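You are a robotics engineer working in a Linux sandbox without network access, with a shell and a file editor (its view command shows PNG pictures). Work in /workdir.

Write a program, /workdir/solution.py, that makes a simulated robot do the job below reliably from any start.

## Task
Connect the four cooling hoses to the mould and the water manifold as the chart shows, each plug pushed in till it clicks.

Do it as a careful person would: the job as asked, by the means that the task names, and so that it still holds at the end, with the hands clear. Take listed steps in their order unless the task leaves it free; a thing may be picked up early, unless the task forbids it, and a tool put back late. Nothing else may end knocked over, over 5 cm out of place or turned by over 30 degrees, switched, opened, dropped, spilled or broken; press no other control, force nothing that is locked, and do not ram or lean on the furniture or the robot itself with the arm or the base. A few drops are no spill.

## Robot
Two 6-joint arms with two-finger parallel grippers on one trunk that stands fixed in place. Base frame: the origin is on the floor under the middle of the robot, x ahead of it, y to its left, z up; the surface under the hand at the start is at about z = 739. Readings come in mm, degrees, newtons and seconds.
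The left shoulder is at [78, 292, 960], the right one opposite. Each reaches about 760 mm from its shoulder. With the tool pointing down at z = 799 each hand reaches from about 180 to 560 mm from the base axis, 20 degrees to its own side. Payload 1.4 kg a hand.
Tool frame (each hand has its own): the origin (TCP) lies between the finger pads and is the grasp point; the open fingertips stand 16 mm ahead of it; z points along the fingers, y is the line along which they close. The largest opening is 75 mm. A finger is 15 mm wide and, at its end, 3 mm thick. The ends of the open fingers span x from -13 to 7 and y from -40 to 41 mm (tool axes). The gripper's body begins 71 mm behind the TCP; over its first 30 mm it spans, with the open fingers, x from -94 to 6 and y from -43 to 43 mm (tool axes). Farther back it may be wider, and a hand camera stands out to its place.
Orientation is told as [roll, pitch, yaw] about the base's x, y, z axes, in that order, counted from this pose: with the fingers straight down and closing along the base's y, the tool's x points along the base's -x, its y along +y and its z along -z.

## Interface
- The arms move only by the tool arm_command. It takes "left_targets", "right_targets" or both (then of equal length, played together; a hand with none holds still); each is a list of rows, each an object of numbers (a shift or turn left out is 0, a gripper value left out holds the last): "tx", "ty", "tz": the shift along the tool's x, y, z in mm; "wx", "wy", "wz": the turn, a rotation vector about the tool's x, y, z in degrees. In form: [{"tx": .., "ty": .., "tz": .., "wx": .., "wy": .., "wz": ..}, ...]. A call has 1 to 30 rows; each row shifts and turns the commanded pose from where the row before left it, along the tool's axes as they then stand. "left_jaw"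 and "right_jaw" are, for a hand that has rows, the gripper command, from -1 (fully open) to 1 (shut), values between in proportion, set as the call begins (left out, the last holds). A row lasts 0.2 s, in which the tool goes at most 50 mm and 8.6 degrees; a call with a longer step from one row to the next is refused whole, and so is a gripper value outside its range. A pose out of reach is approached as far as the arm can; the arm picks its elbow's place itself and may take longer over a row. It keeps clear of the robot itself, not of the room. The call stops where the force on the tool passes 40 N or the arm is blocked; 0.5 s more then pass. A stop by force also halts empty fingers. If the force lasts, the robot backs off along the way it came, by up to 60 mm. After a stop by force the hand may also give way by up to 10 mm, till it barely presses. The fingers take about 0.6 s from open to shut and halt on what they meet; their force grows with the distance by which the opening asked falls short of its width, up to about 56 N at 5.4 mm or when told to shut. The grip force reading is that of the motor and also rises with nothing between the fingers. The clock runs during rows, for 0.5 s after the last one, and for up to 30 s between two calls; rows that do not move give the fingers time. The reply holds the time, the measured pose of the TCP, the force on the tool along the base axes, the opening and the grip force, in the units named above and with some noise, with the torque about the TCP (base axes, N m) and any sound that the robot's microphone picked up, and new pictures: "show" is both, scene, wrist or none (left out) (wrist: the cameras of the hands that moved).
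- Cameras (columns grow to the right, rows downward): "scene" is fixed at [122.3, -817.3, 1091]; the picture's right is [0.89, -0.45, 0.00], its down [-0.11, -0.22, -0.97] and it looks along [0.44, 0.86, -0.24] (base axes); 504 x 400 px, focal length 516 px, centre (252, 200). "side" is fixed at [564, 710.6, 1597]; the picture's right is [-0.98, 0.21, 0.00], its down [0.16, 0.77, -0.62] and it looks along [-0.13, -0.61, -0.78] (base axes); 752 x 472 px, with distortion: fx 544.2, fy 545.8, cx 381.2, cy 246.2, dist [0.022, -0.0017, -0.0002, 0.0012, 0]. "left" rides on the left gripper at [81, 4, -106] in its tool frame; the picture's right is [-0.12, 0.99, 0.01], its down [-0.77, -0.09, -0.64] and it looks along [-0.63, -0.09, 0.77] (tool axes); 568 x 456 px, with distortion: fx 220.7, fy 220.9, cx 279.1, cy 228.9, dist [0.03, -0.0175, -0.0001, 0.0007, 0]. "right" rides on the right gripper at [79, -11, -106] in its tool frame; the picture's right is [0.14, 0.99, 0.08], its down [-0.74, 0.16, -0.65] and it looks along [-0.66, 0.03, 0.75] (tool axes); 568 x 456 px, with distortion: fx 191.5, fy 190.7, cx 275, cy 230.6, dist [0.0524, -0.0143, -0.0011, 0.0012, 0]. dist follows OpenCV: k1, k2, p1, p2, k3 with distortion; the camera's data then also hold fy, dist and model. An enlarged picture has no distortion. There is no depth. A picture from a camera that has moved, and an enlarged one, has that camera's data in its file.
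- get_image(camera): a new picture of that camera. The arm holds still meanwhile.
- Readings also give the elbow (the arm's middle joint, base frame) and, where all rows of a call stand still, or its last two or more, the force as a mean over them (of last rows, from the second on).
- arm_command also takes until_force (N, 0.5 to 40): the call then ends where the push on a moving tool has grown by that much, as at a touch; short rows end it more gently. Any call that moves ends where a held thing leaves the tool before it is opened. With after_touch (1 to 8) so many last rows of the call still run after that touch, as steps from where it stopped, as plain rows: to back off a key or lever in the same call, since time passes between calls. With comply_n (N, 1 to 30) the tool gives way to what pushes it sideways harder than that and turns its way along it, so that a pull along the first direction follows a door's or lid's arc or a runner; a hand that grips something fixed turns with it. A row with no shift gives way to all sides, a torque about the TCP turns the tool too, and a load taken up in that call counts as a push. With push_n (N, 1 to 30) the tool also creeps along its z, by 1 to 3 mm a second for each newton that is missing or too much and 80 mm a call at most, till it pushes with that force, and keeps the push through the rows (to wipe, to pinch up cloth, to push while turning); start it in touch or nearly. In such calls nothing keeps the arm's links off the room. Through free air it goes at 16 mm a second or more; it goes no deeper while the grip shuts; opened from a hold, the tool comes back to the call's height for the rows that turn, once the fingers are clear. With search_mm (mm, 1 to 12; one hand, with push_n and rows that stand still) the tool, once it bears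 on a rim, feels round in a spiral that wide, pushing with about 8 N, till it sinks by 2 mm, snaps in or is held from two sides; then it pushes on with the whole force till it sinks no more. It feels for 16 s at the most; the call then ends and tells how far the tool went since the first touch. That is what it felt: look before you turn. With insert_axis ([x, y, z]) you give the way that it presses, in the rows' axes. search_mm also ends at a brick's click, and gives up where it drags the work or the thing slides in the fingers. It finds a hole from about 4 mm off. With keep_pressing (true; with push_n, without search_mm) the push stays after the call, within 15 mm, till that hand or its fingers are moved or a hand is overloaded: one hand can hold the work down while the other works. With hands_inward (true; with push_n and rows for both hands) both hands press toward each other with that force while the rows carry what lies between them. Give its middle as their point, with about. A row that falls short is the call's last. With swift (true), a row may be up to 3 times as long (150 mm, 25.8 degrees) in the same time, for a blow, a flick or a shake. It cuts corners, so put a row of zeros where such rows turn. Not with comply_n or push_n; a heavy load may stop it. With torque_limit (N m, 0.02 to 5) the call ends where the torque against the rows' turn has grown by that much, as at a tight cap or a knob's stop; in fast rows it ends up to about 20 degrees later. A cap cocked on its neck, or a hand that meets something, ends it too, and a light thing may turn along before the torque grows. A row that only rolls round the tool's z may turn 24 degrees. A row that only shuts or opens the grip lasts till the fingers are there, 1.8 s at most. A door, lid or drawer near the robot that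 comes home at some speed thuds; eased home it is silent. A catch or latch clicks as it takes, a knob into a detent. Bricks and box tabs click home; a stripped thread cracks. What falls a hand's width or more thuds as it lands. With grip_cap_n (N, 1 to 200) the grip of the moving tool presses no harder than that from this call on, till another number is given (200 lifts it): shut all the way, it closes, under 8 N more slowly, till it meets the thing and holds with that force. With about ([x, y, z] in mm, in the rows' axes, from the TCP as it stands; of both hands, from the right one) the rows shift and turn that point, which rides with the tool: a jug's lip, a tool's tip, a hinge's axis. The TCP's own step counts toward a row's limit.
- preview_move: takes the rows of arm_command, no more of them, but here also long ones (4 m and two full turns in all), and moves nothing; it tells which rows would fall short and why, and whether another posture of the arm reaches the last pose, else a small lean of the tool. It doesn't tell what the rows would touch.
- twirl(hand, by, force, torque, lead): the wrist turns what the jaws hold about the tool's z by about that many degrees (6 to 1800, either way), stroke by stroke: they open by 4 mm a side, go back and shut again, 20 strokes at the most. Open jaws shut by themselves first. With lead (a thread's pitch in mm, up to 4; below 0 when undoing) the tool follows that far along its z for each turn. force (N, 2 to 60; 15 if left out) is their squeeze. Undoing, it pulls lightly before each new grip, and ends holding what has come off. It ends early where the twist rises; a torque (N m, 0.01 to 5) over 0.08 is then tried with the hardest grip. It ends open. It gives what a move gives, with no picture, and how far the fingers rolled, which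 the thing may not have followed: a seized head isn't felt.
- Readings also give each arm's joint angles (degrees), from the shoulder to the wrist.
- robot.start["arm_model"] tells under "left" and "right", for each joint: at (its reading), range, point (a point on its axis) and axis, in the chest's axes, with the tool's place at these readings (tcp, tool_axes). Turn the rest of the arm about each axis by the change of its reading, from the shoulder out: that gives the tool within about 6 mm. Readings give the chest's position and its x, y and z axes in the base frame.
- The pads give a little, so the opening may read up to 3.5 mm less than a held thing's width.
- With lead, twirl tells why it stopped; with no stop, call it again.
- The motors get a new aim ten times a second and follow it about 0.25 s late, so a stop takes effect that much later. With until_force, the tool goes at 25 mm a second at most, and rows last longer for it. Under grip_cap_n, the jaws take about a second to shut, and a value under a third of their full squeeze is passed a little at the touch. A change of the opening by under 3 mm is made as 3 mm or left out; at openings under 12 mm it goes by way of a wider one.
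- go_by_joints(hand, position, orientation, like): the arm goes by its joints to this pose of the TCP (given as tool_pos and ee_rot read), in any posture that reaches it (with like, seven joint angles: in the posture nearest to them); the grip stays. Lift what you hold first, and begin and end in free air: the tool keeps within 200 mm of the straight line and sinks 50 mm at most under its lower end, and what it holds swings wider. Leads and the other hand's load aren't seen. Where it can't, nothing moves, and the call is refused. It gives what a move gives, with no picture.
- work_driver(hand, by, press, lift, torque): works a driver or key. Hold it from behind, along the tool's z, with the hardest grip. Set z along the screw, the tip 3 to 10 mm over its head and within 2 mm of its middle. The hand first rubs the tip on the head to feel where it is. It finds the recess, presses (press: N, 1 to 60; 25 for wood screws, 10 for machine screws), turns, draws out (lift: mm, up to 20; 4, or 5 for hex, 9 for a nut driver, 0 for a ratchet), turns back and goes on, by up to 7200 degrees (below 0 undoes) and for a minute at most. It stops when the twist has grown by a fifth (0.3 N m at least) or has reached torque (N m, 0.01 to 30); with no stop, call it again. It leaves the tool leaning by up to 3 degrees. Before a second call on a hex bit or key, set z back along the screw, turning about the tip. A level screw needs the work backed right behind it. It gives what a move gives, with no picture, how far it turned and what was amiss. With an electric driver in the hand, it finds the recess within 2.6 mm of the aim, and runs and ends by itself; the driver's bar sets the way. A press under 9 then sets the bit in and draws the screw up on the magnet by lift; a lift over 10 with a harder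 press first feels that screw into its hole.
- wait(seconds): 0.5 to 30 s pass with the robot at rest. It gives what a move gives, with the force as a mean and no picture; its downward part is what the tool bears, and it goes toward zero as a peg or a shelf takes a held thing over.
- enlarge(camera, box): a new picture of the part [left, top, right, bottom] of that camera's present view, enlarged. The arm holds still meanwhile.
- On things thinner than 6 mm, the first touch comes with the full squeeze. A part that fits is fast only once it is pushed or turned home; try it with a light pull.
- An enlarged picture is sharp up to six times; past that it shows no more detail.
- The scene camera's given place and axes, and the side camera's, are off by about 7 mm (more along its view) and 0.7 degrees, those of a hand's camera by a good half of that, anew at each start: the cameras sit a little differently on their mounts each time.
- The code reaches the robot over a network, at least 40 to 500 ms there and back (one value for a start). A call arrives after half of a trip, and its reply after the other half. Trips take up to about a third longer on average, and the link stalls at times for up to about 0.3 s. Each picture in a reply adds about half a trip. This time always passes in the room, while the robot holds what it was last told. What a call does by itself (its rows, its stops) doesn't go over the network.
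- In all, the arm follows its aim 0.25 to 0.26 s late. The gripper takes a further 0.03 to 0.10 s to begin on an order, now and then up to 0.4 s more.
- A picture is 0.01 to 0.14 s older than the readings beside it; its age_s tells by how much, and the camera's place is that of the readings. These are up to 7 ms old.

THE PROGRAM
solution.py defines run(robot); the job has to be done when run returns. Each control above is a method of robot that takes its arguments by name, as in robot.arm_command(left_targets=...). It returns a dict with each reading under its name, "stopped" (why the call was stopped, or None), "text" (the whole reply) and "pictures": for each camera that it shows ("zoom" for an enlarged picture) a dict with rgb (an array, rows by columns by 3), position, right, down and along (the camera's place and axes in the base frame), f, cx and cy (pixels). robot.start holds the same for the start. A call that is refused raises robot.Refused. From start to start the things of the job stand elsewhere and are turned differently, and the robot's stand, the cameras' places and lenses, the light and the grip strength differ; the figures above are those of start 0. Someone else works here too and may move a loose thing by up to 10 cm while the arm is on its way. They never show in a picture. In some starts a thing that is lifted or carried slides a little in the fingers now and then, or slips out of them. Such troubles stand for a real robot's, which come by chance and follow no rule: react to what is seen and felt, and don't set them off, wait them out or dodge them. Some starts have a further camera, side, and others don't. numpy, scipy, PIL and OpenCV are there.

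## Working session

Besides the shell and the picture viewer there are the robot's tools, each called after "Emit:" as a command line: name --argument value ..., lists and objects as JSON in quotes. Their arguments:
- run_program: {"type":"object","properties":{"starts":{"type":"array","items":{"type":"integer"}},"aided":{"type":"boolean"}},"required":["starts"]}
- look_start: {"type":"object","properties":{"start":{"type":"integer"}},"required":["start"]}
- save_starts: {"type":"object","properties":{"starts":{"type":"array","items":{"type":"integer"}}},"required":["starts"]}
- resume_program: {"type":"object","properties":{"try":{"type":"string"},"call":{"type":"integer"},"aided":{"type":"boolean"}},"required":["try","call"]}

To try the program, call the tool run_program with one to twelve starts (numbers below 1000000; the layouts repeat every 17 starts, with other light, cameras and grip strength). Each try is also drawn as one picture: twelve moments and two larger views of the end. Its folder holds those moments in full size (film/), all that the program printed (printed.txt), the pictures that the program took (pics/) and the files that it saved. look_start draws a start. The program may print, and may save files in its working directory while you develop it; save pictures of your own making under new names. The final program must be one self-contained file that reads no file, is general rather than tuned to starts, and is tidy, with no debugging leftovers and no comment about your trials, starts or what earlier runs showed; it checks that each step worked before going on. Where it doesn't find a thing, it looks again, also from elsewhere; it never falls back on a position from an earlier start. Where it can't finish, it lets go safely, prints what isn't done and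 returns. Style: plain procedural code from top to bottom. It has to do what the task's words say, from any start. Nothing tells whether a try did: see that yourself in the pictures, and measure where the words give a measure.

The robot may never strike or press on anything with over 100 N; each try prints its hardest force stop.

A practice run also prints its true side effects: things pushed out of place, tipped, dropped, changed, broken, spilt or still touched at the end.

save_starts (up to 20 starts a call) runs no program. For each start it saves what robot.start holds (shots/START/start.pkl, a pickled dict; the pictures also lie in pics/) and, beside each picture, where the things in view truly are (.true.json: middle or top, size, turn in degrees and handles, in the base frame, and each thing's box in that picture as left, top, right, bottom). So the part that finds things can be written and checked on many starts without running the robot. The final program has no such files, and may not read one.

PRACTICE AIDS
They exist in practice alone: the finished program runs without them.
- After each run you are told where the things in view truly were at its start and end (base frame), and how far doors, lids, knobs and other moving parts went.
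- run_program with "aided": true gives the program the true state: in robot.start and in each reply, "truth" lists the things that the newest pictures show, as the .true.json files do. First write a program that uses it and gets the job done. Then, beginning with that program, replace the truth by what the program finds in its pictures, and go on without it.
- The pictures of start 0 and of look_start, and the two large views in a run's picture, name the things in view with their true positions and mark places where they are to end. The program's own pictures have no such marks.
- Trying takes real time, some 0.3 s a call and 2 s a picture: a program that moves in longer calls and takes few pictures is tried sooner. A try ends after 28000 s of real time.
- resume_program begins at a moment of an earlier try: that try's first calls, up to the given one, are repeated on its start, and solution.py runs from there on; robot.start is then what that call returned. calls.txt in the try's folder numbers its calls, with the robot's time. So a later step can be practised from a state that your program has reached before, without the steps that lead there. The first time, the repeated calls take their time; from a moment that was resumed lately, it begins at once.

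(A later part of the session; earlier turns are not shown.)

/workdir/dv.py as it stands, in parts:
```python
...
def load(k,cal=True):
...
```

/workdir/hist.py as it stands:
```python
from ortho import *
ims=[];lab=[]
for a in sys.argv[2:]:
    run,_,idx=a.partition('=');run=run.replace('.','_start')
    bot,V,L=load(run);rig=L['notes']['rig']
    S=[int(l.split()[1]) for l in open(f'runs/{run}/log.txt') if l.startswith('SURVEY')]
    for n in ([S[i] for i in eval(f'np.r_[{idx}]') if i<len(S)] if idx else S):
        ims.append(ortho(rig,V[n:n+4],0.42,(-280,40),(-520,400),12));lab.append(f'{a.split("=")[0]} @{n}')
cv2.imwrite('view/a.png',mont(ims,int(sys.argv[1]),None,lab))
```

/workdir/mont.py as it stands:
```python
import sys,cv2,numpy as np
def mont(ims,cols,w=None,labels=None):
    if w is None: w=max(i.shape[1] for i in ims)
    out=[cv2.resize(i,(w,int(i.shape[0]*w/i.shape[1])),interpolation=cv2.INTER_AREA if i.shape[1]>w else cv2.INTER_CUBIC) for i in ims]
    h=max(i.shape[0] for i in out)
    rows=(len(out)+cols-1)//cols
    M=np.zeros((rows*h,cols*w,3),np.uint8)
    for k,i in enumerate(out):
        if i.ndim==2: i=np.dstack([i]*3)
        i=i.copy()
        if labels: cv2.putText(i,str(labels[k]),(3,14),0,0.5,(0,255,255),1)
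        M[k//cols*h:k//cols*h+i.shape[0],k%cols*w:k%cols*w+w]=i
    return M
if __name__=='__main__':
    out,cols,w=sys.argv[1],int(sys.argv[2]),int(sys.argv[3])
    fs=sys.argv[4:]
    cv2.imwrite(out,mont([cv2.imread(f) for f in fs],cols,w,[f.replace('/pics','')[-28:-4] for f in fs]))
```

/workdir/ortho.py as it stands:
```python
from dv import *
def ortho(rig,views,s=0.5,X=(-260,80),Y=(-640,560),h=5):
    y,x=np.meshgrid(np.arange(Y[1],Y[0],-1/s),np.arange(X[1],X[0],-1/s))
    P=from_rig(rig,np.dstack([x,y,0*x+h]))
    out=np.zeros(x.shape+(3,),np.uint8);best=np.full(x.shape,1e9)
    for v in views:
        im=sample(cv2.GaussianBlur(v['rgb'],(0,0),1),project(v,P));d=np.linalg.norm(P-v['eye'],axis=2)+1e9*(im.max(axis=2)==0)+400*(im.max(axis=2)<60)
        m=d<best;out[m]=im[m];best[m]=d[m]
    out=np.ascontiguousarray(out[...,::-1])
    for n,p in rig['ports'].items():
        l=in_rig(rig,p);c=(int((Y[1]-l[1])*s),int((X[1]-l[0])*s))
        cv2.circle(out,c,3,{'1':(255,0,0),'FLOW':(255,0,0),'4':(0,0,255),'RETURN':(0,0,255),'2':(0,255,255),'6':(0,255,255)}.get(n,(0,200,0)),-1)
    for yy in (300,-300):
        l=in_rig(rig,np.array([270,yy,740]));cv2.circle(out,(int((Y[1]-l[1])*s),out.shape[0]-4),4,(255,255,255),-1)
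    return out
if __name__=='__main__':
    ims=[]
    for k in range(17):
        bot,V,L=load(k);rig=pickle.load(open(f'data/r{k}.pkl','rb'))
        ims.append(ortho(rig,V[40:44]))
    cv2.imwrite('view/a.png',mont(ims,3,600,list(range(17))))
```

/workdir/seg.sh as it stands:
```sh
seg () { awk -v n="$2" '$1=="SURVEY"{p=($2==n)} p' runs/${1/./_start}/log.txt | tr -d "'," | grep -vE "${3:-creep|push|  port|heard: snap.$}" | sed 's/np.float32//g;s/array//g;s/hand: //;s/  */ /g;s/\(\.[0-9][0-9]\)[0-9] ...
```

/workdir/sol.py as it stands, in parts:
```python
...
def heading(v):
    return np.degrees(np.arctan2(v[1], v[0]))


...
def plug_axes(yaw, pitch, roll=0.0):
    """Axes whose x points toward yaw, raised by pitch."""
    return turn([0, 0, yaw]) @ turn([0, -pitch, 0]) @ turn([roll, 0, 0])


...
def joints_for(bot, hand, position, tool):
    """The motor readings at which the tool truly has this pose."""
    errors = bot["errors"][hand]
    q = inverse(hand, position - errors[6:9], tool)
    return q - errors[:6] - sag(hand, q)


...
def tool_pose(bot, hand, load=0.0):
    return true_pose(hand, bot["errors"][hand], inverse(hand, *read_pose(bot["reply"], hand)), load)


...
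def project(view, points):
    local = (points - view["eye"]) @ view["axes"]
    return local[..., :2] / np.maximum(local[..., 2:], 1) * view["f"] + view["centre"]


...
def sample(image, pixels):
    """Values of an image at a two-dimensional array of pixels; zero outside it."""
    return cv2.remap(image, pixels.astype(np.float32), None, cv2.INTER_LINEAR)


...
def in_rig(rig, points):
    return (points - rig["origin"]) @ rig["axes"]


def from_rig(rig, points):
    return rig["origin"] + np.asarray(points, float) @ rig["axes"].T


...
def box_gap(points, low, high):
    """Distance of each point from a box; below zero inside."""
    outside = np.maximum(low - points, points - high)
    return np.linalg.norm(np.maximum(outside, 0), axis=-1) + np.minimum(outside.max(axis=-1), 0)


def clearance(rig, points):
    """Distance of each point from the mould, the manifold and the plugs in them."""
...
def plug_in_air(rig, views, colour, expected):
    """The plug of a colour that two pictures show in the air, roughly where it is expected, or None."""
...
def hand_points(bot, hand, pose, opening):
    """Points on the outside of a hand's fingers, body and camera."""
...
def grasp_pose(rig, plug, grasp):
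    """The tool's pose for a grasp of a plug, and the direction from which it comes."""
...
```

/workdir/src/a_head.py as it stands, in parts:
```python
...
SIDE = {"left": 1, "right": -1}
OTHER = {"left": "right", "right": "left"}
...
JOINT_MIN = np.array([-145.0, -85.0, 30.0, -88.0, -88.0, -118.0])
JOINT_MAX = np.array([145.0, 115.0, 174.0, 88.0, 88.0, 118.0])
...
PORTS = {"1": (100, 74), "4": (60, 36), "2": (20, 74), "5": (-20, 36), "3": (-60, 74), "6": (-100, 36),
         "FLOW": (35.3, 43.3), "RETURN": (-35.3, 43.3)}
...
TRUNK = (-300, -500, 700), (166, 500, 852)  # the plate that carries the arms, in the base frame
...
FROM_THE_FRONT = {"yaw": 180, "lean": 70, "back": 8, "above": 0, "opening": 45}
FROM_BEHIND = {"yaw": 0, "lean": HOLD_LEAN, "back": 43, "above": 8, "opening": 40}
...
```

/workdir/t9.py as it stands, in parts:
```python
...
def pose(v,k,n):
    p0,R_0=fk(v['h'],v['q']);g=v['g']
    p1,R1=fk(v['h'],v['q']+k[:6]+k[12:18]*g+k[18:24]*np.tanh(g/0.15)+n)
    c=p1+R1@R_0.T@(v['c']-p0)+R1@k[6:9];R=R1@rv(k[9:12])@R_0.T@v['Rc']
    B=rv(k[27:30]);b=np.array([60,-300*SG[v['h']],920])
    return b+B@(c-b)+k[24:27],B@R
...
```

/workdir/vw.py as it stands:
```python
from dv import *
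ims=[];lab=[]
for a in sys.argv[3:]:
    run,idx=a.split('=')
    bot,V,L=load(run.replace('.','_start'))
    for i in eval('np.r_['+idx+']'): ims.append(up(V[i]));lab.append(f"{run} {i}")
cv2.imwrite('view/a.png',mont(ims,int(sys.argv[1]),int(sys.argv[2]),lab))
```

View /workdir/view/a.png

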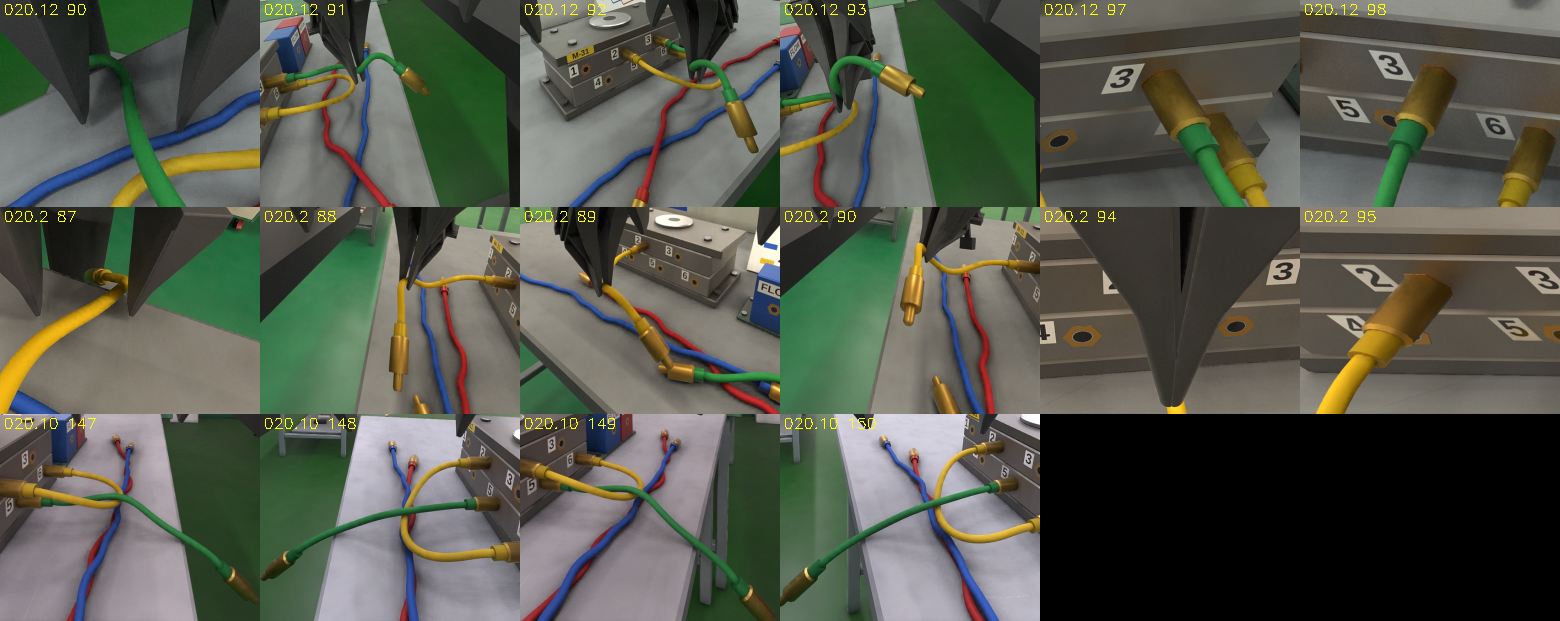

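```bash
cd /workdir && cat > m2.py <<'E'
from dv import *
import re
def why(bot,rig,hand,plug,g,sh=None):
    out=[]
    for roll in(0,15,-15,30,-30):
        p,R,u=grasp_pose(rig,plug,dict(g,roll=roll));P=[(p+l*u,R) for l in(0,30,57)]
        Q=np.array([joints_for(bot,hand,*x) for x in P]);r=np.minimum(Q-JOINT_MIN,JOINT_MAX-Q).min(0)
        pts=np.vstack([hand_points(bot,hand,x,45) for x in P])
        out.append('j%d:%d T%d C%d Z%d S%d'%(r.argmin()+1,r.min(),box_gap(pts,*TRUNK).min()-8,clearance(rig,pts).min(),in_rig(rig,pts)[:,2].min(),99 if sh is None else cdist(pts,sh).min()))
    return ' | '.join(out)
for a in sys.argv[1:]:
    run,idx=a.split('=');run=run.replace('.','_start');bot,V,L=load(run);rig=L['notes']['rig']
    for n in eval('np.r_['+idx+']'):
        l=[l for l in open(f'runs/{run}/log.txt') if l.startswith(f'  air {n} ')][0]
        tip=from_rig(rig,[float(x) for x in re.search(r'\[(.*?)\]',l)[1].split(',')])
        helper=V[n]['hand'];hand=OTHER[helper];ax=plug_axes(rig['yaw']-SIDE[hand]*108,0)[:,0]
        plug=max((p for p in(plug_in_air(rig,V[n:n+2],c,{'tip':tip,'axis':ax}) for c in('green','yellow')) if p),key=lambda p:sum(p['scores']))
        bot['reply']=[o for c,o in L['trace'] if o['time_s']<=V[n]['t']][-1];pose=tool_pose(bot,hand)
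        print(run,n,'yaw',round(heading(plug['axis'])),'pitch',round(np.degrees(np.arcsin(plug['axis'][2]))),plug['tip'],'holder',pose[0],joints_for(bot,hand,*pose).round())
        print('  front',why(bot,rig,helper,plug,FROM_THE_FRONT,hand_points(bot,hand,pose,8)));print('  behind',why(bot,rig,hand,plug,FROM_BEHIND))
E
python3 m2.py 020.12=91,95 020.2=88,92; grep -h "  air" runs/020_start*/log.txt | tr -d "(),[]" | sed 's/array//g' | awk '{printf "%d/%d ", $9,$10}'
```

```text
020_start12 91 yaw 155 pitch -47 [272.2 103.5 804.8] holder [360.6  60.  836.8] [ 41.  36.  94.  26. -41. -58.]
  front j4:-117 T-49 C163 Z-79 S69 | j4:-118 T-42 C159 Z-79 S66 | j4:-114 T-53 C168 Z-78 S68 | j4:-117 T-31 C156 Z-76 S63 | j4:-112 T-57 C166 Z-74 S65
  behind j4:18 T30 C152 Z95 S99 | j3:-16 T39 C147 Z91 S99 | j6:21 T21 C157 Z91 S99 | j4:-23 T47 C144 Z87 S99 | j6:8 T12 C155 Z87 S99
020_start12 95 yaw 137 pitch -8 [298.  109.5 884.1] holder [371.6  56.9 851. ] [ 33.  39. 131. -71. -49.   4.]
  front j3:-4 T9 C150 Z62 S60 | j3:-3 T4 C148 Z62 S57 | j3:-4 T11 C153 Z63 S63 | j4:-4 T-4 C148 Z66 S55 | j4:-10 T9 C157 Z69 S64
  behind j4:2 T134 C109 Z151 S99 | j4:-22 T136 C100 Z144 S99 | j6:29 T129 C115 Z144 S99 | j4:-31 T138 C89 Z139 S99 | j6:27 T112 C119 Z139 S99
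020_start2 88 yaw -83 pitch -40 [321.6 -19.8 797.5] holder [318.   92.  849.6] [-22.  15. 123.  33.  46.  74.]
  front j4:-89 T105 C76 Z-86 S86 | j4:-88 T80 C82 Z-85 S88 | j4:-91 T112 C62 Z-86 S84 | j4:-89 T36 C90 Z-80 S88 | j4:-93 T113 C43 Z-83 S82
  behind j4:10 T103 C123 Z78 S99 | j4:24 T82 C130 Z73 S99 | j4:-6 T116 C100 Z73 S99 | j4:38 T49 C134 Z68 S99 | j4:-18 T119 C73 Z68 S99
020_start2 92 yaw -87 pitch -21 [309.4 -23.3 846.2] holder [312.8  97.3 858.9] [-13.  27. 116.  54.  67. 107.]
  front j4:-23 T89 C108 Z-7 S84 | j4:-30 T77 C113 Z-5 S86 | j4:-23 T94 C101 Z-7 S82 | j4:-41 T54 C102 Z0 S85 | j4:-38 T96 C95 Z-3 S80
  behind j4:31 T104 C141 Z114 S99 | j4:44 T92 C143 Z109 S99 | j4:17 T108 C131 Z109 S99 | j3:51 T70 C147 Z104 S99 | j4:1 T109 C112 Z104 S99
-20/-8 -7/-7 -4/-18 -4/-6 -7/-43 -2/-19 0/-10 9/-14 29/-45 28/-25 28/-16 26/-47 25/-26 26/-26 24/-48 22/-28 22/-28 23/-48 21/-29 21/-29 20/-50 20/-40 20/-33 18/-51 19/-41 20/-34 -2/-10 -10/-10 -13/-7 -4/-10 0/-1 15/-45 14/-28 14/-29 12/-44 14/-28 12/-28 16/-46 11/-33 9/-34 7/-46 12/-33 11/-34 -2/-21 0/-1 -1/-10 -4/-10 0/0 -5/-1 -1/2 -3/-3 -10/-4 -5/-5 6/-6 -2/-16 
```

```bash
cd /workdir && . ./seg.sh; W=190; for n in 50 81 88 95 104; do seg 020.9 $n | grep -v "options\|above"; done; python3 hist.py 3 020.9=0:9
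```

```text
SURVEY 50 call 69 4 [(b -187 -380 9 -115 98) (b -166 168 10 111 95) (r -105 -320 9 -102 95) (g -60 -325 9 -94 86) (y -45 24 9 -108 85) (y 20 322 9 86 85) (g -29 -40 8 84 71) (r -8 224 9 85 6
 behind 55 [ 23.5 349.6 7. ] 1.11 0.99 0.73 [0 35.0 -16 44.0 7 30]
 shut 56 [ 0.1 -0.2 -0.5] [ 0.5 -1.5 0.1] 17.2
 !! t 111.5 call 84 [heard: thud stopped in row 7 (left hand): the held thing left the tool; the commanded pose is now the measured one]
STEP - 2 left ready False
SURVEY 81 call 217 4 [(b -186 -379 9 -115 98) (b -166 167 10 111 95) (r -105 -320 9 -102 95) (r -10 223 9 85 87) (g -60 -325 9 -94 86) (g -30 -39 8 83 69)]
 behind 86 [ -61.6 -352.9 7.8] 2.29 0.95 0.66 [0 35.0 0 44.0 7 30]
 shut 87 [-0.2 1.3 -0.3] [-0.1 -1.9 -0.1] 17.5
 !! t 370.5 call 233 [stopped in row 4 (right hand): the held thing left the tool; the commanded pose is now the measured one]
STEP - 3 right ready False
SURVEY 88 call 244 4 [(b -187 -378 9 -115 98) (b -166 167 10 111 96) (r -105 -319 9 -101 95) (g -70 -326 8 -97 86) (r -10 222 9 84 86) (g -29 -42 9 84 75)]
 lay 3 r [ -70.1 -325.9 8.4] (37 ([ -60. -325.9 9.7]) -79 16)
 behind 93 [ -72.8 -354.8 7.5] 2.41 0.93 0.9 [0 15 0 30 7 30]
 shut 94 [ 0.9 0.7 -1.4] [-0.5 -1.2 -0.7] 17.5
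STEP - 3 right lay True
SURVEY 95 call 271 4 [(b -186 -379 9 -115 98) (b -166 167 10 111 96) (r -105 -319 9 -102 94) (g -63 -329 8 -85 88) (r -10 223 9 85 85) (g -32 -45 9 78 71)]
 behind 100 [ -61.9 -358.1 6.9] 1.06 0.94 0.67 [0 35.0 0 44.0 7 30]
 shut 101 [ 0. 0.4 -0.5] [-0.7 -0.1 -0.2] 17.5
 hold 102 0.78 [37. 0.4 13.1] [ 0.7 35.5]
 fits -5.29 -5.29
STEP - 3 right ready False
SURVEY 104 call 307 4 [(b -185 -379 9 -85 98) (b -157 189 10 88 95) (r -178 -287 10 -88 89) (r -5 224 9 69 88) (g -162 -153 8 167 88) (g -13 -358 9 -77 84)]
 lay 3 r [-162.4 -152.7 8.3] (69 ([-120. -152.7 9.7]) 91 16)
 behind 109 [-187.1 -148.9 9. ] 1.76 0.86 0.84 [180 0 0 26 7 30]
 shut 110 [-0.2 -0.2 -1.6] [-0.6 -0.6 -1.6] 17.5
 !! t 553.0 call 324 [heard: thud thud thud thud]
 !! t 558.5 call 327 [heard: thud thud]
STEP - 3 right lay True
```

View /workdir/view/a.png

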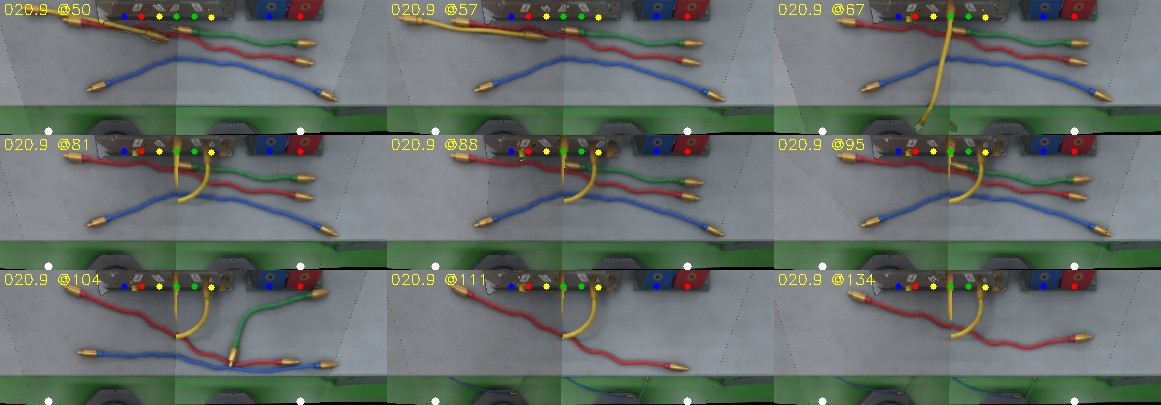

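```bash
cd /workdir && . ./seg.sh; W=135; f(){ r=$1; shift; for n in $@; do echo "@$n"; seg $r $n | grep -v "SURVEY\|above\|STEP" | sed 's/True/T/g;s/False/F/g;s/RETURN/R/g;s/FLOW/F/g' | awk '/ lay /{n++; if(n>2) next} {print}'; done; }; f 020.10 88 95 102 109 116; echo; f 020.5 151 158 165 179 186;  python3 hist.py 3 020.10=4:10 020.5=7:13 020.1=7:10
```

```text
@88
options [(16 5 r F -472) (18 5 r F -211) (18 5 l F -211) (22 5 r T -472) (25 1 l F 244) (26 3 r T -472)]
 lay 5 r [ 47. -471.9 8.3] (129 ([ -60. -491.9 9.7]) -77 16)
 lay 5 r [ -37.1 -211.3 8.4] (43 ([ -80. -211.3 9.7]) 93 16)
 behind 93 [ -37.7 -182.7 7.6] 3.37 0.95 0.82 [0 33 -16 34 7 30]
 shut 94 [-0.8 -0.5 -0.2] [-1.1 -0.2 -0.2] 17.5
@95
options [(15 5 r F -467) (15 5 r F -208) (17 5 l F -208) (21 5 r T -467) (21 5 r T -208) (25 1 l F 244)]
 lay 5 r [ 25. -467.2 8.3] (107 ([ -60. -487.2 9.7]) -77 16)
 lay 5 r [ -78.5 -208.4 8.3] (4 ([ -80. -208.4 9.7]) 93 16)
 behind 100 [ -84.8 -180.3 7.6] 3.05 0.99 0.85 [0 33 0 34 7 30]
 shut 101 [ 0.2 -1.1 -1.1] [-0.3 1.3 -1.1] 17.9
@102
options [(15 5 r F -467) (20 5 r T -467) (25 3 r T -467) (25 1 l F 244) (25 5 l F -206) (27 5 r F -206)]
 lay 5 r [ 19.5 -466.9 8.4] (102 ([ -60. -486.9 9.7]) -77 16)
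 behind 107 [ 34.8 -489.1 6.8] 0.3 0.92 0.79 [0 33 0 34 7 30]
 shut 108 [-0.4 -1.1 1. ] [-0.2 -3.3 0.9] 17.7
@109
options [(14 5 r F -482) (19 5 r T -482) (23 3 r T -482) (25 1 l F 244) (25 5 l F -203) (27 3 r F -482)]
 lay 5 r [ -59.7 -482.5 8.2] (22 ([ -60. -482.5 9.7]) -77 16)
 behind 114 [ -53.3 -510.4 4.9] -3.1 0.95 0.81 [0 33 0 34 7 30]
 shut 115 [-1.1 -0.2 -0. ] [-1. -3.7 -0.4] 17.9
@116
options [(25 1 l F 244) (25 5 l F -201) (25 5 r F -481) (26 5 r T -481) (27 5 r F -201) (28 5 r T -201)]
 lay 1 l [-155.3 244.3 8.6] (41 ([-120. 264.3 9.7]) 93 16)
 lay 5 l [ -80.3 -200.8 8.4] (1 ([ -80. -200.8 9.7]) 93 16)
 behind 121 [ -80.9 -177.7 6.9] -5.14 0.95 0.85 [180 25 0 22 7 30]
 shut 122 [-0.9 0.9 -0.2] [-0.3 -1.7 0. ] 17.9

@151
options [(24 F r F -242) (24 4 l F 214) (25 F l F -242) (30 4 r F 214) (31 F l T -242) (53 R r F -
 lay F r [-132.2 -242.1 8.8] (38 ([-120. -242.1 9.7]) -93 16)
 lay 4 l [-145.1 214.1 8.8] (75 ([-120. 214.1 9.7]) 67 16)
 behind 156 [-134.2 -268.5 11.6] 2.97 1.0 0.97 [180 0 0 26 7 22]
 shut 157 [ 0.1 -0.4 -6. ] [ 0.2 0.8 -6.1] 16.2
@158
options [(24 4 l F 214) (24 F l F -244) (25 F l T -244) (26 F r F -244) (30 4 r F 214) (53 R r F -
 lay 4 l [-145. 214.2 8.9] (82 ([-120. 214.2 9.7]) 67 16)
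 lay F l [-120.6 -243.7 8.7] (69 ([-100. -263.7 9.7]) -73 16)
 behind 163 [-123. -267.5 12.9] 4.02 0.9 0.72 [0 35.0 16 44.0 7 30]
 shut 164 [-7.8 6.3 -7.2] [-13.1 6.7 -7.3] 0.0
@165
options [(14 F r F -258) (17 F l F -258) (24 4 l F 215) (30 4 r F 215) (37 F l T -258) (53 R r F -
 lay F r [ -86.3 -258.3 8.8] (63 ([-100. -258.3 9.7]) -73 16)
 behind 170 [ -79.9 -286.8 10.4] 8.45 1.0 0.94 [0 15 0 30 7 30]
 shut 171 [-1. 0.4 -1.6] [-0.9 -2.7 -1.5] 16.5
@179
options [(29 F r F -262) (31 F l F -262) (40 F l T -262) (53 R r F -268) (55 R l F -268) (82 4 l 
 lay F r [ -99.7 -261.8 8.9] (41 ([-100. -261.8 9.7]) -73 16)
 behind 184 [ -93.2 -289.2 10.8] 8.0 1.0 0.93 [0 15 0 30 7 30]
 shut 185 [-0.7 0.2 -1.9] [-0.8 -1.9 -1.8] 16.5
@186
options [(39 F l F -263) (41 F r F -263) (43 F l T -263) (64 R l F -267) (65 R r F -267) (82 4 l 
 lay F l [-101.1 -263. 8.8] (42 ([-100. -263. 9.7]) -73 16)
 behind 191 [ -95.3 -291.4 10.9] 6.64 0.9 0.81 [0 33 0 34 7 30]
 shut 192 [-0. 0.1 -0.8] [-1.5 -1. -0. ] 16.8
```

View /workdir/view/a.png

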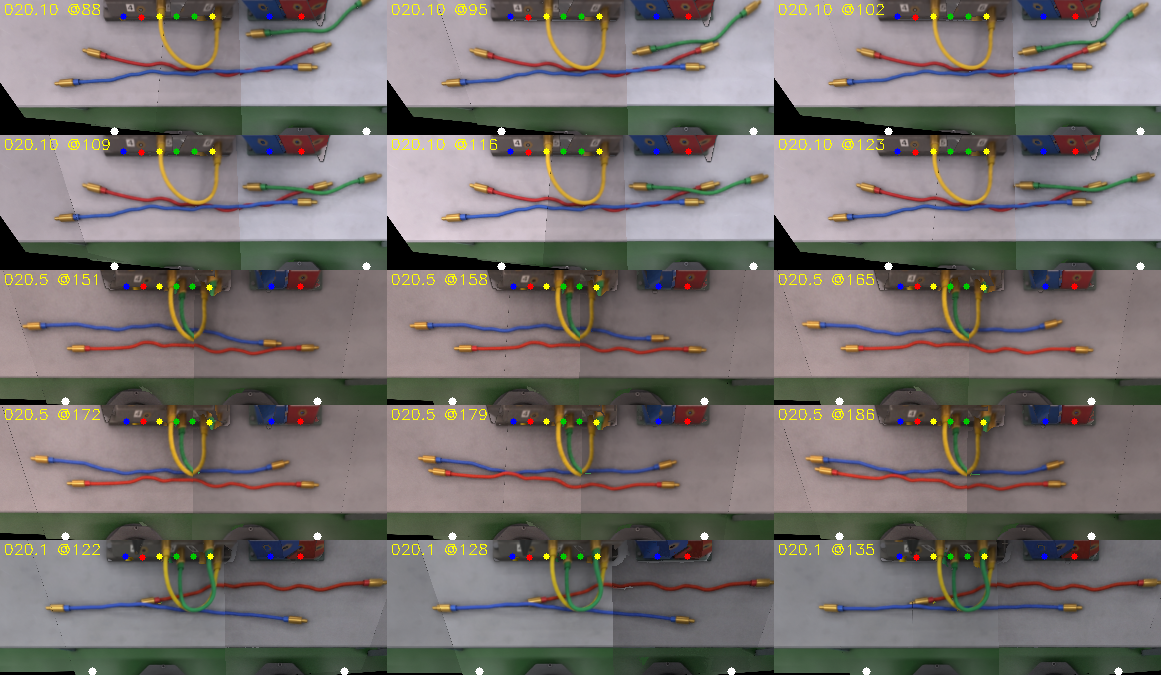

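```bash
cd /workdir && . ./seg.sh; W=110; g(){ seg $1 $2 "SURVEY|options|above|behind|  port|air|hose|astride|gripped|fits|shut" | awk '/creep/{c=$0;next} /entered/{print c} /push/{gsub(/ push /,"");gsub(/\.[0-9]+$/,"");p=p"; "$0;next} {if(p){n=split(p,a,";");print a[2]";"a[n-2]";"a[n-1]";"a[n];p=""};print}'; }; g 020.1 173; g 020.11 91; g 020.3 91; g 020.8 135
```

```text
 hold 180 0.63 [ 45.3 -0.5 -15.2] [-0.7 -3.9]
 creep 3.5 [ 5.1 0.4 -0.1]
 entered (0 0.5) [ 2.9 0.7 -1.2] [-0. -2.4 -2.7]
 3 [ 3.1 0.8 -1.4] 6; 15 [ 6.5 2.7 -2.8] 24; 18 [ 6.6 3.1 -2.9] 20; 21 [ 7.7 3.5 -3.1] 26
 !! t 1065.0 call 670 [stopped in row 3 (left hand): the arm was blocked; the commanded pose is now the measur
 24 [-0.8 1. -5.4] 2;;; 24 [-0.8 1. -5.4] 2
 eased [7.5 0.8 1.3] False 24
 hold 183 0.5 [ 47.4 -0.4 -23.5] [ -0.5 -16. ]
 creep 2.0 [ 4.6 -0.5 -0.1]
 entered (0 2) [ 2.6 0.1 -1.1] [-0. -2.5 3.9]
 3 [ 2.4 -0. -1.7] 5; 6 [ 2.3 0.4 -1.7] 7; 9 [ 2.5 0.7 -1.6] 10; 12 [ 2.4 1. -1.9] 14
 eased [ 2.6 0.2 -1.5] False 12
 hold 186 0.55 [ 43.1 -0.3 -28.2] [ -0.4 -21.3]
 creep 2.6 [ 6. -0.8 -0.2]
 entered (2 0) [ 4.5 1.1 -2.9] [ 0. 1.8 -2.2]
 3 [ 4.4 1.3 -4. ] 9; 21 [ 6.3 3.8 -6.8] 25; 24 [ 6.2 4.1 -7. ] 29; 27 [ 6.1 4.4 -7.1] 30
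 !! t 1124.7 call 721 [stopped in row 3 (left hand): the arm was blocked; the commanded pose is now the measur
 30 [ -2.2 1.3 -13.7] 3;;; 30 [ -2.2 1.3 -13.7] 3
 eased [ 5.6 0.9 -5.3] False 30
 hold 189 0.52 [ 43. -0.5 -26.1] [ -0.5 -19.2]
 creep 2.0 [ 3.2 0.2 -0.1]
 entered (-2 0) [ 2.8 -0.5 -0.3] [-0.1 -6.9 1.5]
 3 [ 3.4 0.1 -0.5] 6; 18 [ 8. 2.4 -0.5] 21; 21 [ 8.4 3.1 -0.7] 24; 24 [ 8.5 3.5 -0.8] 26
 !! t 1156.5 call 749 [heard: snap]
 27 [13.1 3.6 2.2] 31;;; 27 [13.1 3.6 2.2] 31
 eased [13.5 0.1 2.9] True 27
STEP - 4 left ready True
 hold 106 0.68 [ 40.2 0.3 -10.5] [0.5 0.9]
 creep 3.2 [-1.9 -0.3 0. ]
 entered (0 0.5) [ 2.4 -1.2 0.3] [ 11.9 -12.4 0.5]
 3 [ 1.9 -1.2 -1.7] 5; 18 [ 4.2 -4.4 -2.8] 14; 21 [ 4.2 -5.3 -3.3] 20; 24 [ 4.6 -5.6 -2.5] 20
 !! t 581.5 call 340 [stopped in row 3 (right hand): the arm was blocked; the commanded pose is now the measur
 27 [-17.5 2.8 -0.1] 4;;; 27 [-17.5 2.8 -0.1] 4
 eased [-7.1 0. 5. ] False 27
 hold 109 0.79 [ 40.1 0.3 -10.8] [0.5 0.7]
 creep 2.6 [ 5.3 0.7 -0.4]
 entered (0 2) [2.8 0.7 1.9] [ 0. -1. 5.3]
 3 [2.6 0.9 2. ] 6; 18 [ 4.2 -2.9 0.9] 20; 21 [ 4.7 -3.6 1.6] 18; 24 [ 4.9 -4.5 0.4] 26
 !! t 614.1 call 366 [stopped in row 3 (right hand): the arm was blocked; the commanded pose is now the measur
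 27 [-13.8 2.9 0.3] 4;;; 27 [-13.8 2.9 0.3] 4
 eased [-3.8 0.2 5.8] False 27
 hold 112 0.81 [ 40.4 -0.3 -12. ] [-0.4 -1. ]
 creep 3.5 [6.5 0.6 0.5]
 entered (2 0) [3.3 2.8 0.2] [ 0. -2.1 -0.5]
 3 [ 3.2 2.7 -0.3] 6; 18 [ 4.6 -0.6 -1.6] 19; 21 [ 4.6 -1.5 -2.2] 26; 24 [ 5.5 -1.8 -1.1] 22
 !! t 643.7 call 389 [stopped in row 3 (right hand): the arm was blocked; the commanded pose is now the measur
 27 [-19.1 2.3 -7.5] 5;;; 27 [-19.1 2.3 -7.5] 5
 eased [-9.1 -0.3 -2.2] False 27
 hold 115 0.72 [ 42. 0.2 -12.3] [ 0.2 -1.3]
 creep 1.7 [ 8.7 -1.1 -0.3]
 entered (-2 0) [ 7.7 -3.3 -0.9] [ 0. -0.1 -3.4]
 3 [ 8.9 -3.4 -0.6] 9; 15 [14.1 -6.7 -1.6] 19; 18 [14.8 -7. -1.3] 19; 21 [15.2 -7.8 -1.9] 25
 !! t 677.0 call 417 [heard: snap]
 24 [20.5 -8.3 1.6] 20;;; 24 [20.5 -8.3 1.6] 20
 eased [19.4 -3.5 2.3] True 24
STEP - 5 right fetch True
 hold 104 0.65 [44.2 0.5 -9.8] [0.8 0.9]
 creep 3.5 [-1.7 0.6 -0.3]
 entered (0 0.5) [2.3 0.4 0.7] [ 3.9 -8.7 -2.8]
 3 [ 1.9 -0.3 -1.4] 10; 24 [ 4.2 -5.5 -1.6] 25; 27 [ 4.4 -6. -1.5] 28; 30 [ 4.8 -6.6 -1.1] 33
 !! t 534.8 call 335 [stopped in row 2 (right hand): the force on the tool passed its limit at 40 N (the readi
 33 [-9. -1.9 -5.7] 3;;; 33 [-9. -1.9 -5.7] 3
 eased [ 2.3 -4.1 -0.4] False 33
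 hold 107 0.72 [ 43.4 0.4 -10.2] [ 0.5 -0.2]
 creep 3.5 [ 5.6 0.3 -0.5]
 entered (0 2) [2.5 0.5 0.5] [ 0. 0.4 -4.1]
 3 [2.1 0.7 0.8] 6; 21 [ 4. -3.4 0.8] 22; 24 [ 4.6 -4.6 0.7] 27; 27 [ 4.5 -5.2 0.3] 35
 eased [ 2.6 1.8 -0.6] False 27
 hold 110 0.61 [ 43.2 0. -10.6] [ 0.1 -0.8]
 creep 3.5 [ 5.3 -0.7 -0.6]
 entered (2 0) [ 2.2 2.5 -3. ] [ 0.1 1.3 -4.8]
 3 [ 1.9 2.7 -3.3] 7; 21 [ 3.8 -1.7 -3.6] 24; 24 [ 3.9 -2.3 -3. ] 22; 27 [ 4.3 -3.4 -3.7] 36
 eased [ 2.3 4.3 -2.3] False 27
 hold 113 0.63 [ 43.1 0.1 -11.1] [ 0. -1.5]
 creep 3.5 [ 7.5 -0.3 0. ]
 entered (-2 0) [ 5.2 -2.5 0.1] [-0.1 -1.4 -6.2]
 3 [ 6.1 -2.6 -0. ] 7; 18 [12.6 -6.3 0.4] 20; 21 [13. -7.3 -0. ] 23; 24 [14.9 -7.2 0.8] 24
 !! t 621.1 call 406 [heard: snap]
 27 [18.3 -7.8 1.4] 28;;; 27 [18.3 -7.8 1.4] 28
 eased [16.9 -2.4 1.4] True 27
STEP - 5 right fetch True
 hold 142 0.4 [32.2 0. -5.6] [ 0.1 -0.5]
STEP - 4 left ready False
 seated RETURN [(0.56 2.2) (0.61 0.7)]
```

```bash
cd /workdir && grep "  port" runs/020_start11/log.txt | tr -d "[]" | awk '{printf "%s:%s,%s,%s ", $2,$3,$5,$6}'; echo;  grep "  port" runs/020_start3/log.txt | tr -d "[]" | awk '{printf "%s:%s,%s,%s ", $2,$3,$5,$6}'; python3 vw.py 6 255 020.11=109,110,111 020.3=107,108,109 020.1=180,181,182,183 020.8=142,143
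```

```text
57:0.93,1.8,0.2 58:0.92,1.2,0.2 71:0.93,0.8,0.2 72:0.8,1.6,0.6 88:0.93,-3.6,0. 89:0.84,-1.6,0.8 106:0.93,-2.6,0.4 107:0.19,-2.8,-1.2 109:0.92,-1.6,0.2 110:0.53,-2.6,0. 112:0.92,0.,0.2 113:0.46,-2.4,0.6 115:0.86,-0.8,0. 116:0.39,-0.6,1.4 132:0.93,2.,-0.4 133:0.73,-0.6,0.2 142:0.92,-2.4,-0.2 143:0.49,0.8,0.8 152:0.92,0.,0.4 153:0.52,0.8,0.6 162:0.93,1.6,0. 163:0.75,-0.6,0.6 
57:0.95,1.,0.2 58:0.77,0.6,0.4 71:0.95,0.,0.2 72:0.72,0.8,0.4 88:0.93,-2.2,-0.2 89:0.8,-1.2,1. 104:0.93,-2.6,-0.6 105:0.32,-2.6,1.2 107:0.92,-2.6,-0.4 108:0.52,0.4,0.2 110:0.89,-2.,-0.6 111:0.42,0.4,0.6 113:0.91,0.,-0.2 114:0.38,0.2,0.8 123:0.92,-0.6,0.2 124:0.76,-0.6,0.8 140:0.94,0.6,0.2 141:0.73,-0.6,0.6 150:0.94,-3.8,1.4 151:0.75,1.,0.2 160:0.94,-3.6,1.2 161:0.85,0.2,0.2 
```

View /workdir/view/a.png

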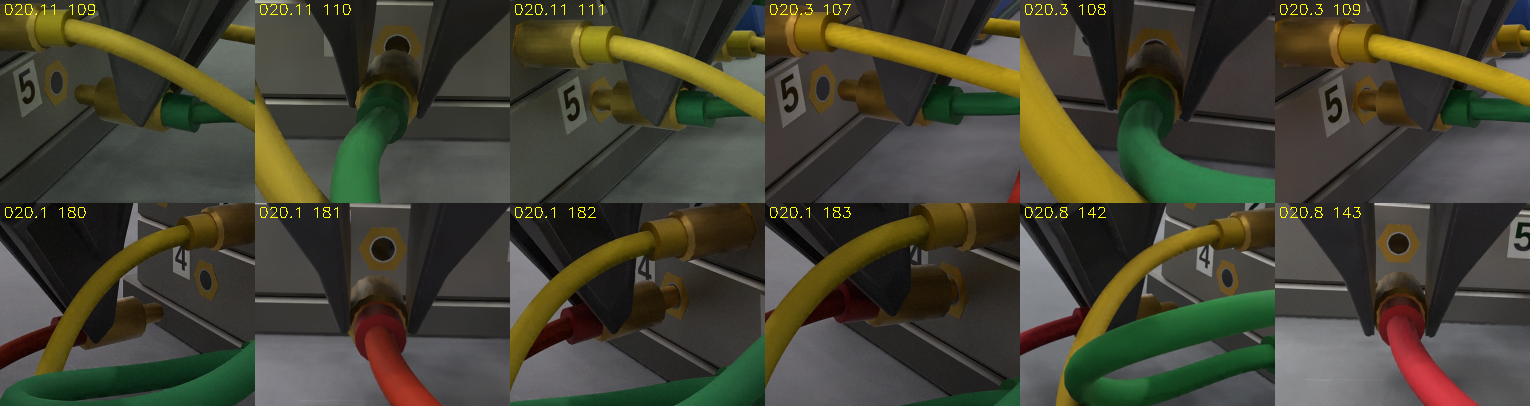

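```bash
cd /workdir && cat > ps.py <<'E'
import glob,sys,numpy as np
S=[];M=[]
for r in sys.argv[1:]:
  for d in glob.glob(f'runs/{r}_start*'):
    for l in open(d+'/log.txt'):
        w=l.replace('[',' ').replace(']',' ').split()
        if not w: continue
        if w[0]=='entered': cur={}
        elif w[0]=='push': cur[int(w[1])]=float(w[2])
        elif w[0]=='eased': (S if w[-2]=='True' else M).append([cur.get(f,np.nan) for f in(6,9,12,15)]+[float(w[1]),float(w[-1])])
S=np.array(S);M=np.array(M);np.set_printoptions(precision=1,suppress=True,linewidth=200)
print(len(S),len(M));print('ok lowest');print(S[np.argsort(S[:,2])][:12].T);print('miss');print(M[np.argsort(M[:,2])].T)
print(np.unique(S[:,5],return_counts=True))
E
python3 ps.py 017 018 020; cat runs/020_start*/log.txt | grep "  port" | awk 'NR%2==0{printf "%d ",$3*100}' | tr ' ' '\n' | sort -n | tr '\n' ' '
```

```text
127 16
ok lowest
[[ 1.8  2.6  2.5  1.9  2.7  2.4  3.   2.8  2.8  2.1  2.4  1.8]
 [ 2.3  5.   3.1  2.5  3.6  4.7  3.1  5.1  2.4  5.3  3.2  5.5]
 [ 4.9  5.2  5.3  5.5  5.6  5.6  5.7  5.7  5.8  5.9  5.9  6. ]
 [ 6.   4.9  6.7  6.1  6.7  6.5  7.3  6.5  6.2  6.7  6.9  6.4]
 [11.1 12.5 12.1 11.2 12.  12.  12.5 12.4 11.7 12.  10.6 11.8]
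 [21.  24.  21.  21.  21.  21.  21.  21.  21.  18.  18.  21. ]]
miss
[[ 1.5  1.5  1.6  2.3  2.3  2.3  2.   2.3  2.7  2.8  3.2  4.   4.5  4.   4.5  9.3]
 [ 1.4  1.7  1.9  2.5  2.5  2.5  2.4  3.   2.6  3.3  3.3  3.9  4.6  6.3  8.  10. ]
 [ 1.5  2.   2.2  2.4  2.7  2.8  2.9  3.3  3.3  3.5  3.7  4.1  5.   6.3  8.7 11.1]
 [ nan  nan  nan  nan  3.1  3.3  3.3  3.3  3.5  4.1  3.9  4.1  5.4  6.5  9.7 11. ]
 [ 1.3  2.   1.6  2.6  2.3 21.7  2.3 -7.1  2.6 -3.8 -9.1 -5.3  5.6  7.5  8.6 10.4]
 [12.  12.  12.  12.  27.  21.  33.  27.  27.  27.  27.  24.  30.  24.  24.  27. ]]
(array([15., 18., 21., 24., 27.]), array([ 2, 44, 69, 10,  2]))
16 19 26 28 32 32 32 32 32 34 35 38 39 42 46 49 49 50 52 52 52 53 56 57 59 62 65 66 70 72 72 73 73 73 73 74 74 74 75 75 75 75 75 76 76 76 76 76 76 76 77 77 77 78 79 80 80 80 81 81 81 81 82 82 82 83 83 83 83 84 85 85 85 85 86 86 87 87 87 87 88 89 90 91 92 92 93 94 
```

```bash
cd /workdir && cat > m3.py <<'E'
from dv import *
ims=[];lab=[];out=[]
for d in sorted(glob.glob('runs/020_start*')):
    bot,V,L=load(d[5:]);rig=L['notes']['rig'];k=0
    for l in open(d+'/log.txt'):
        if l.startswith('  port'):
            k+=1;w=l.split()
            if k%2==0:
                v=V[int(w[1])];port=min(PORTS,key=lambda p:np.linalg.norm(rig['ports'][p]-v['tool'][0]))
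                left,up_=np.meshgrid(np.arange(-90,91)/5,np.arange(-90,91)/5)
                im=sample(v['rgb'],project(v,rig['ports'][port]+np.dstack([0*left,left,up_])@rig['axes'].T))
                out.append((im,rig['size'],float(w[2]),f'{d[14:]} {port[0]}{v["hand"][0]}'))
pickle.dump(out,open('data/rings.pkl','wb'))
out=sorted(out,key=lambda o:o[2])[:33]
cv2.imwrite('view/a.png',mont([np.ascontiguousarray(o[0][::-1,::-1,::-1]) for o in out],11,130,[o[3]+' %d'%(100*o[2]) for o in out]))
E
python3 m3.py
```

```text
(no output)
```

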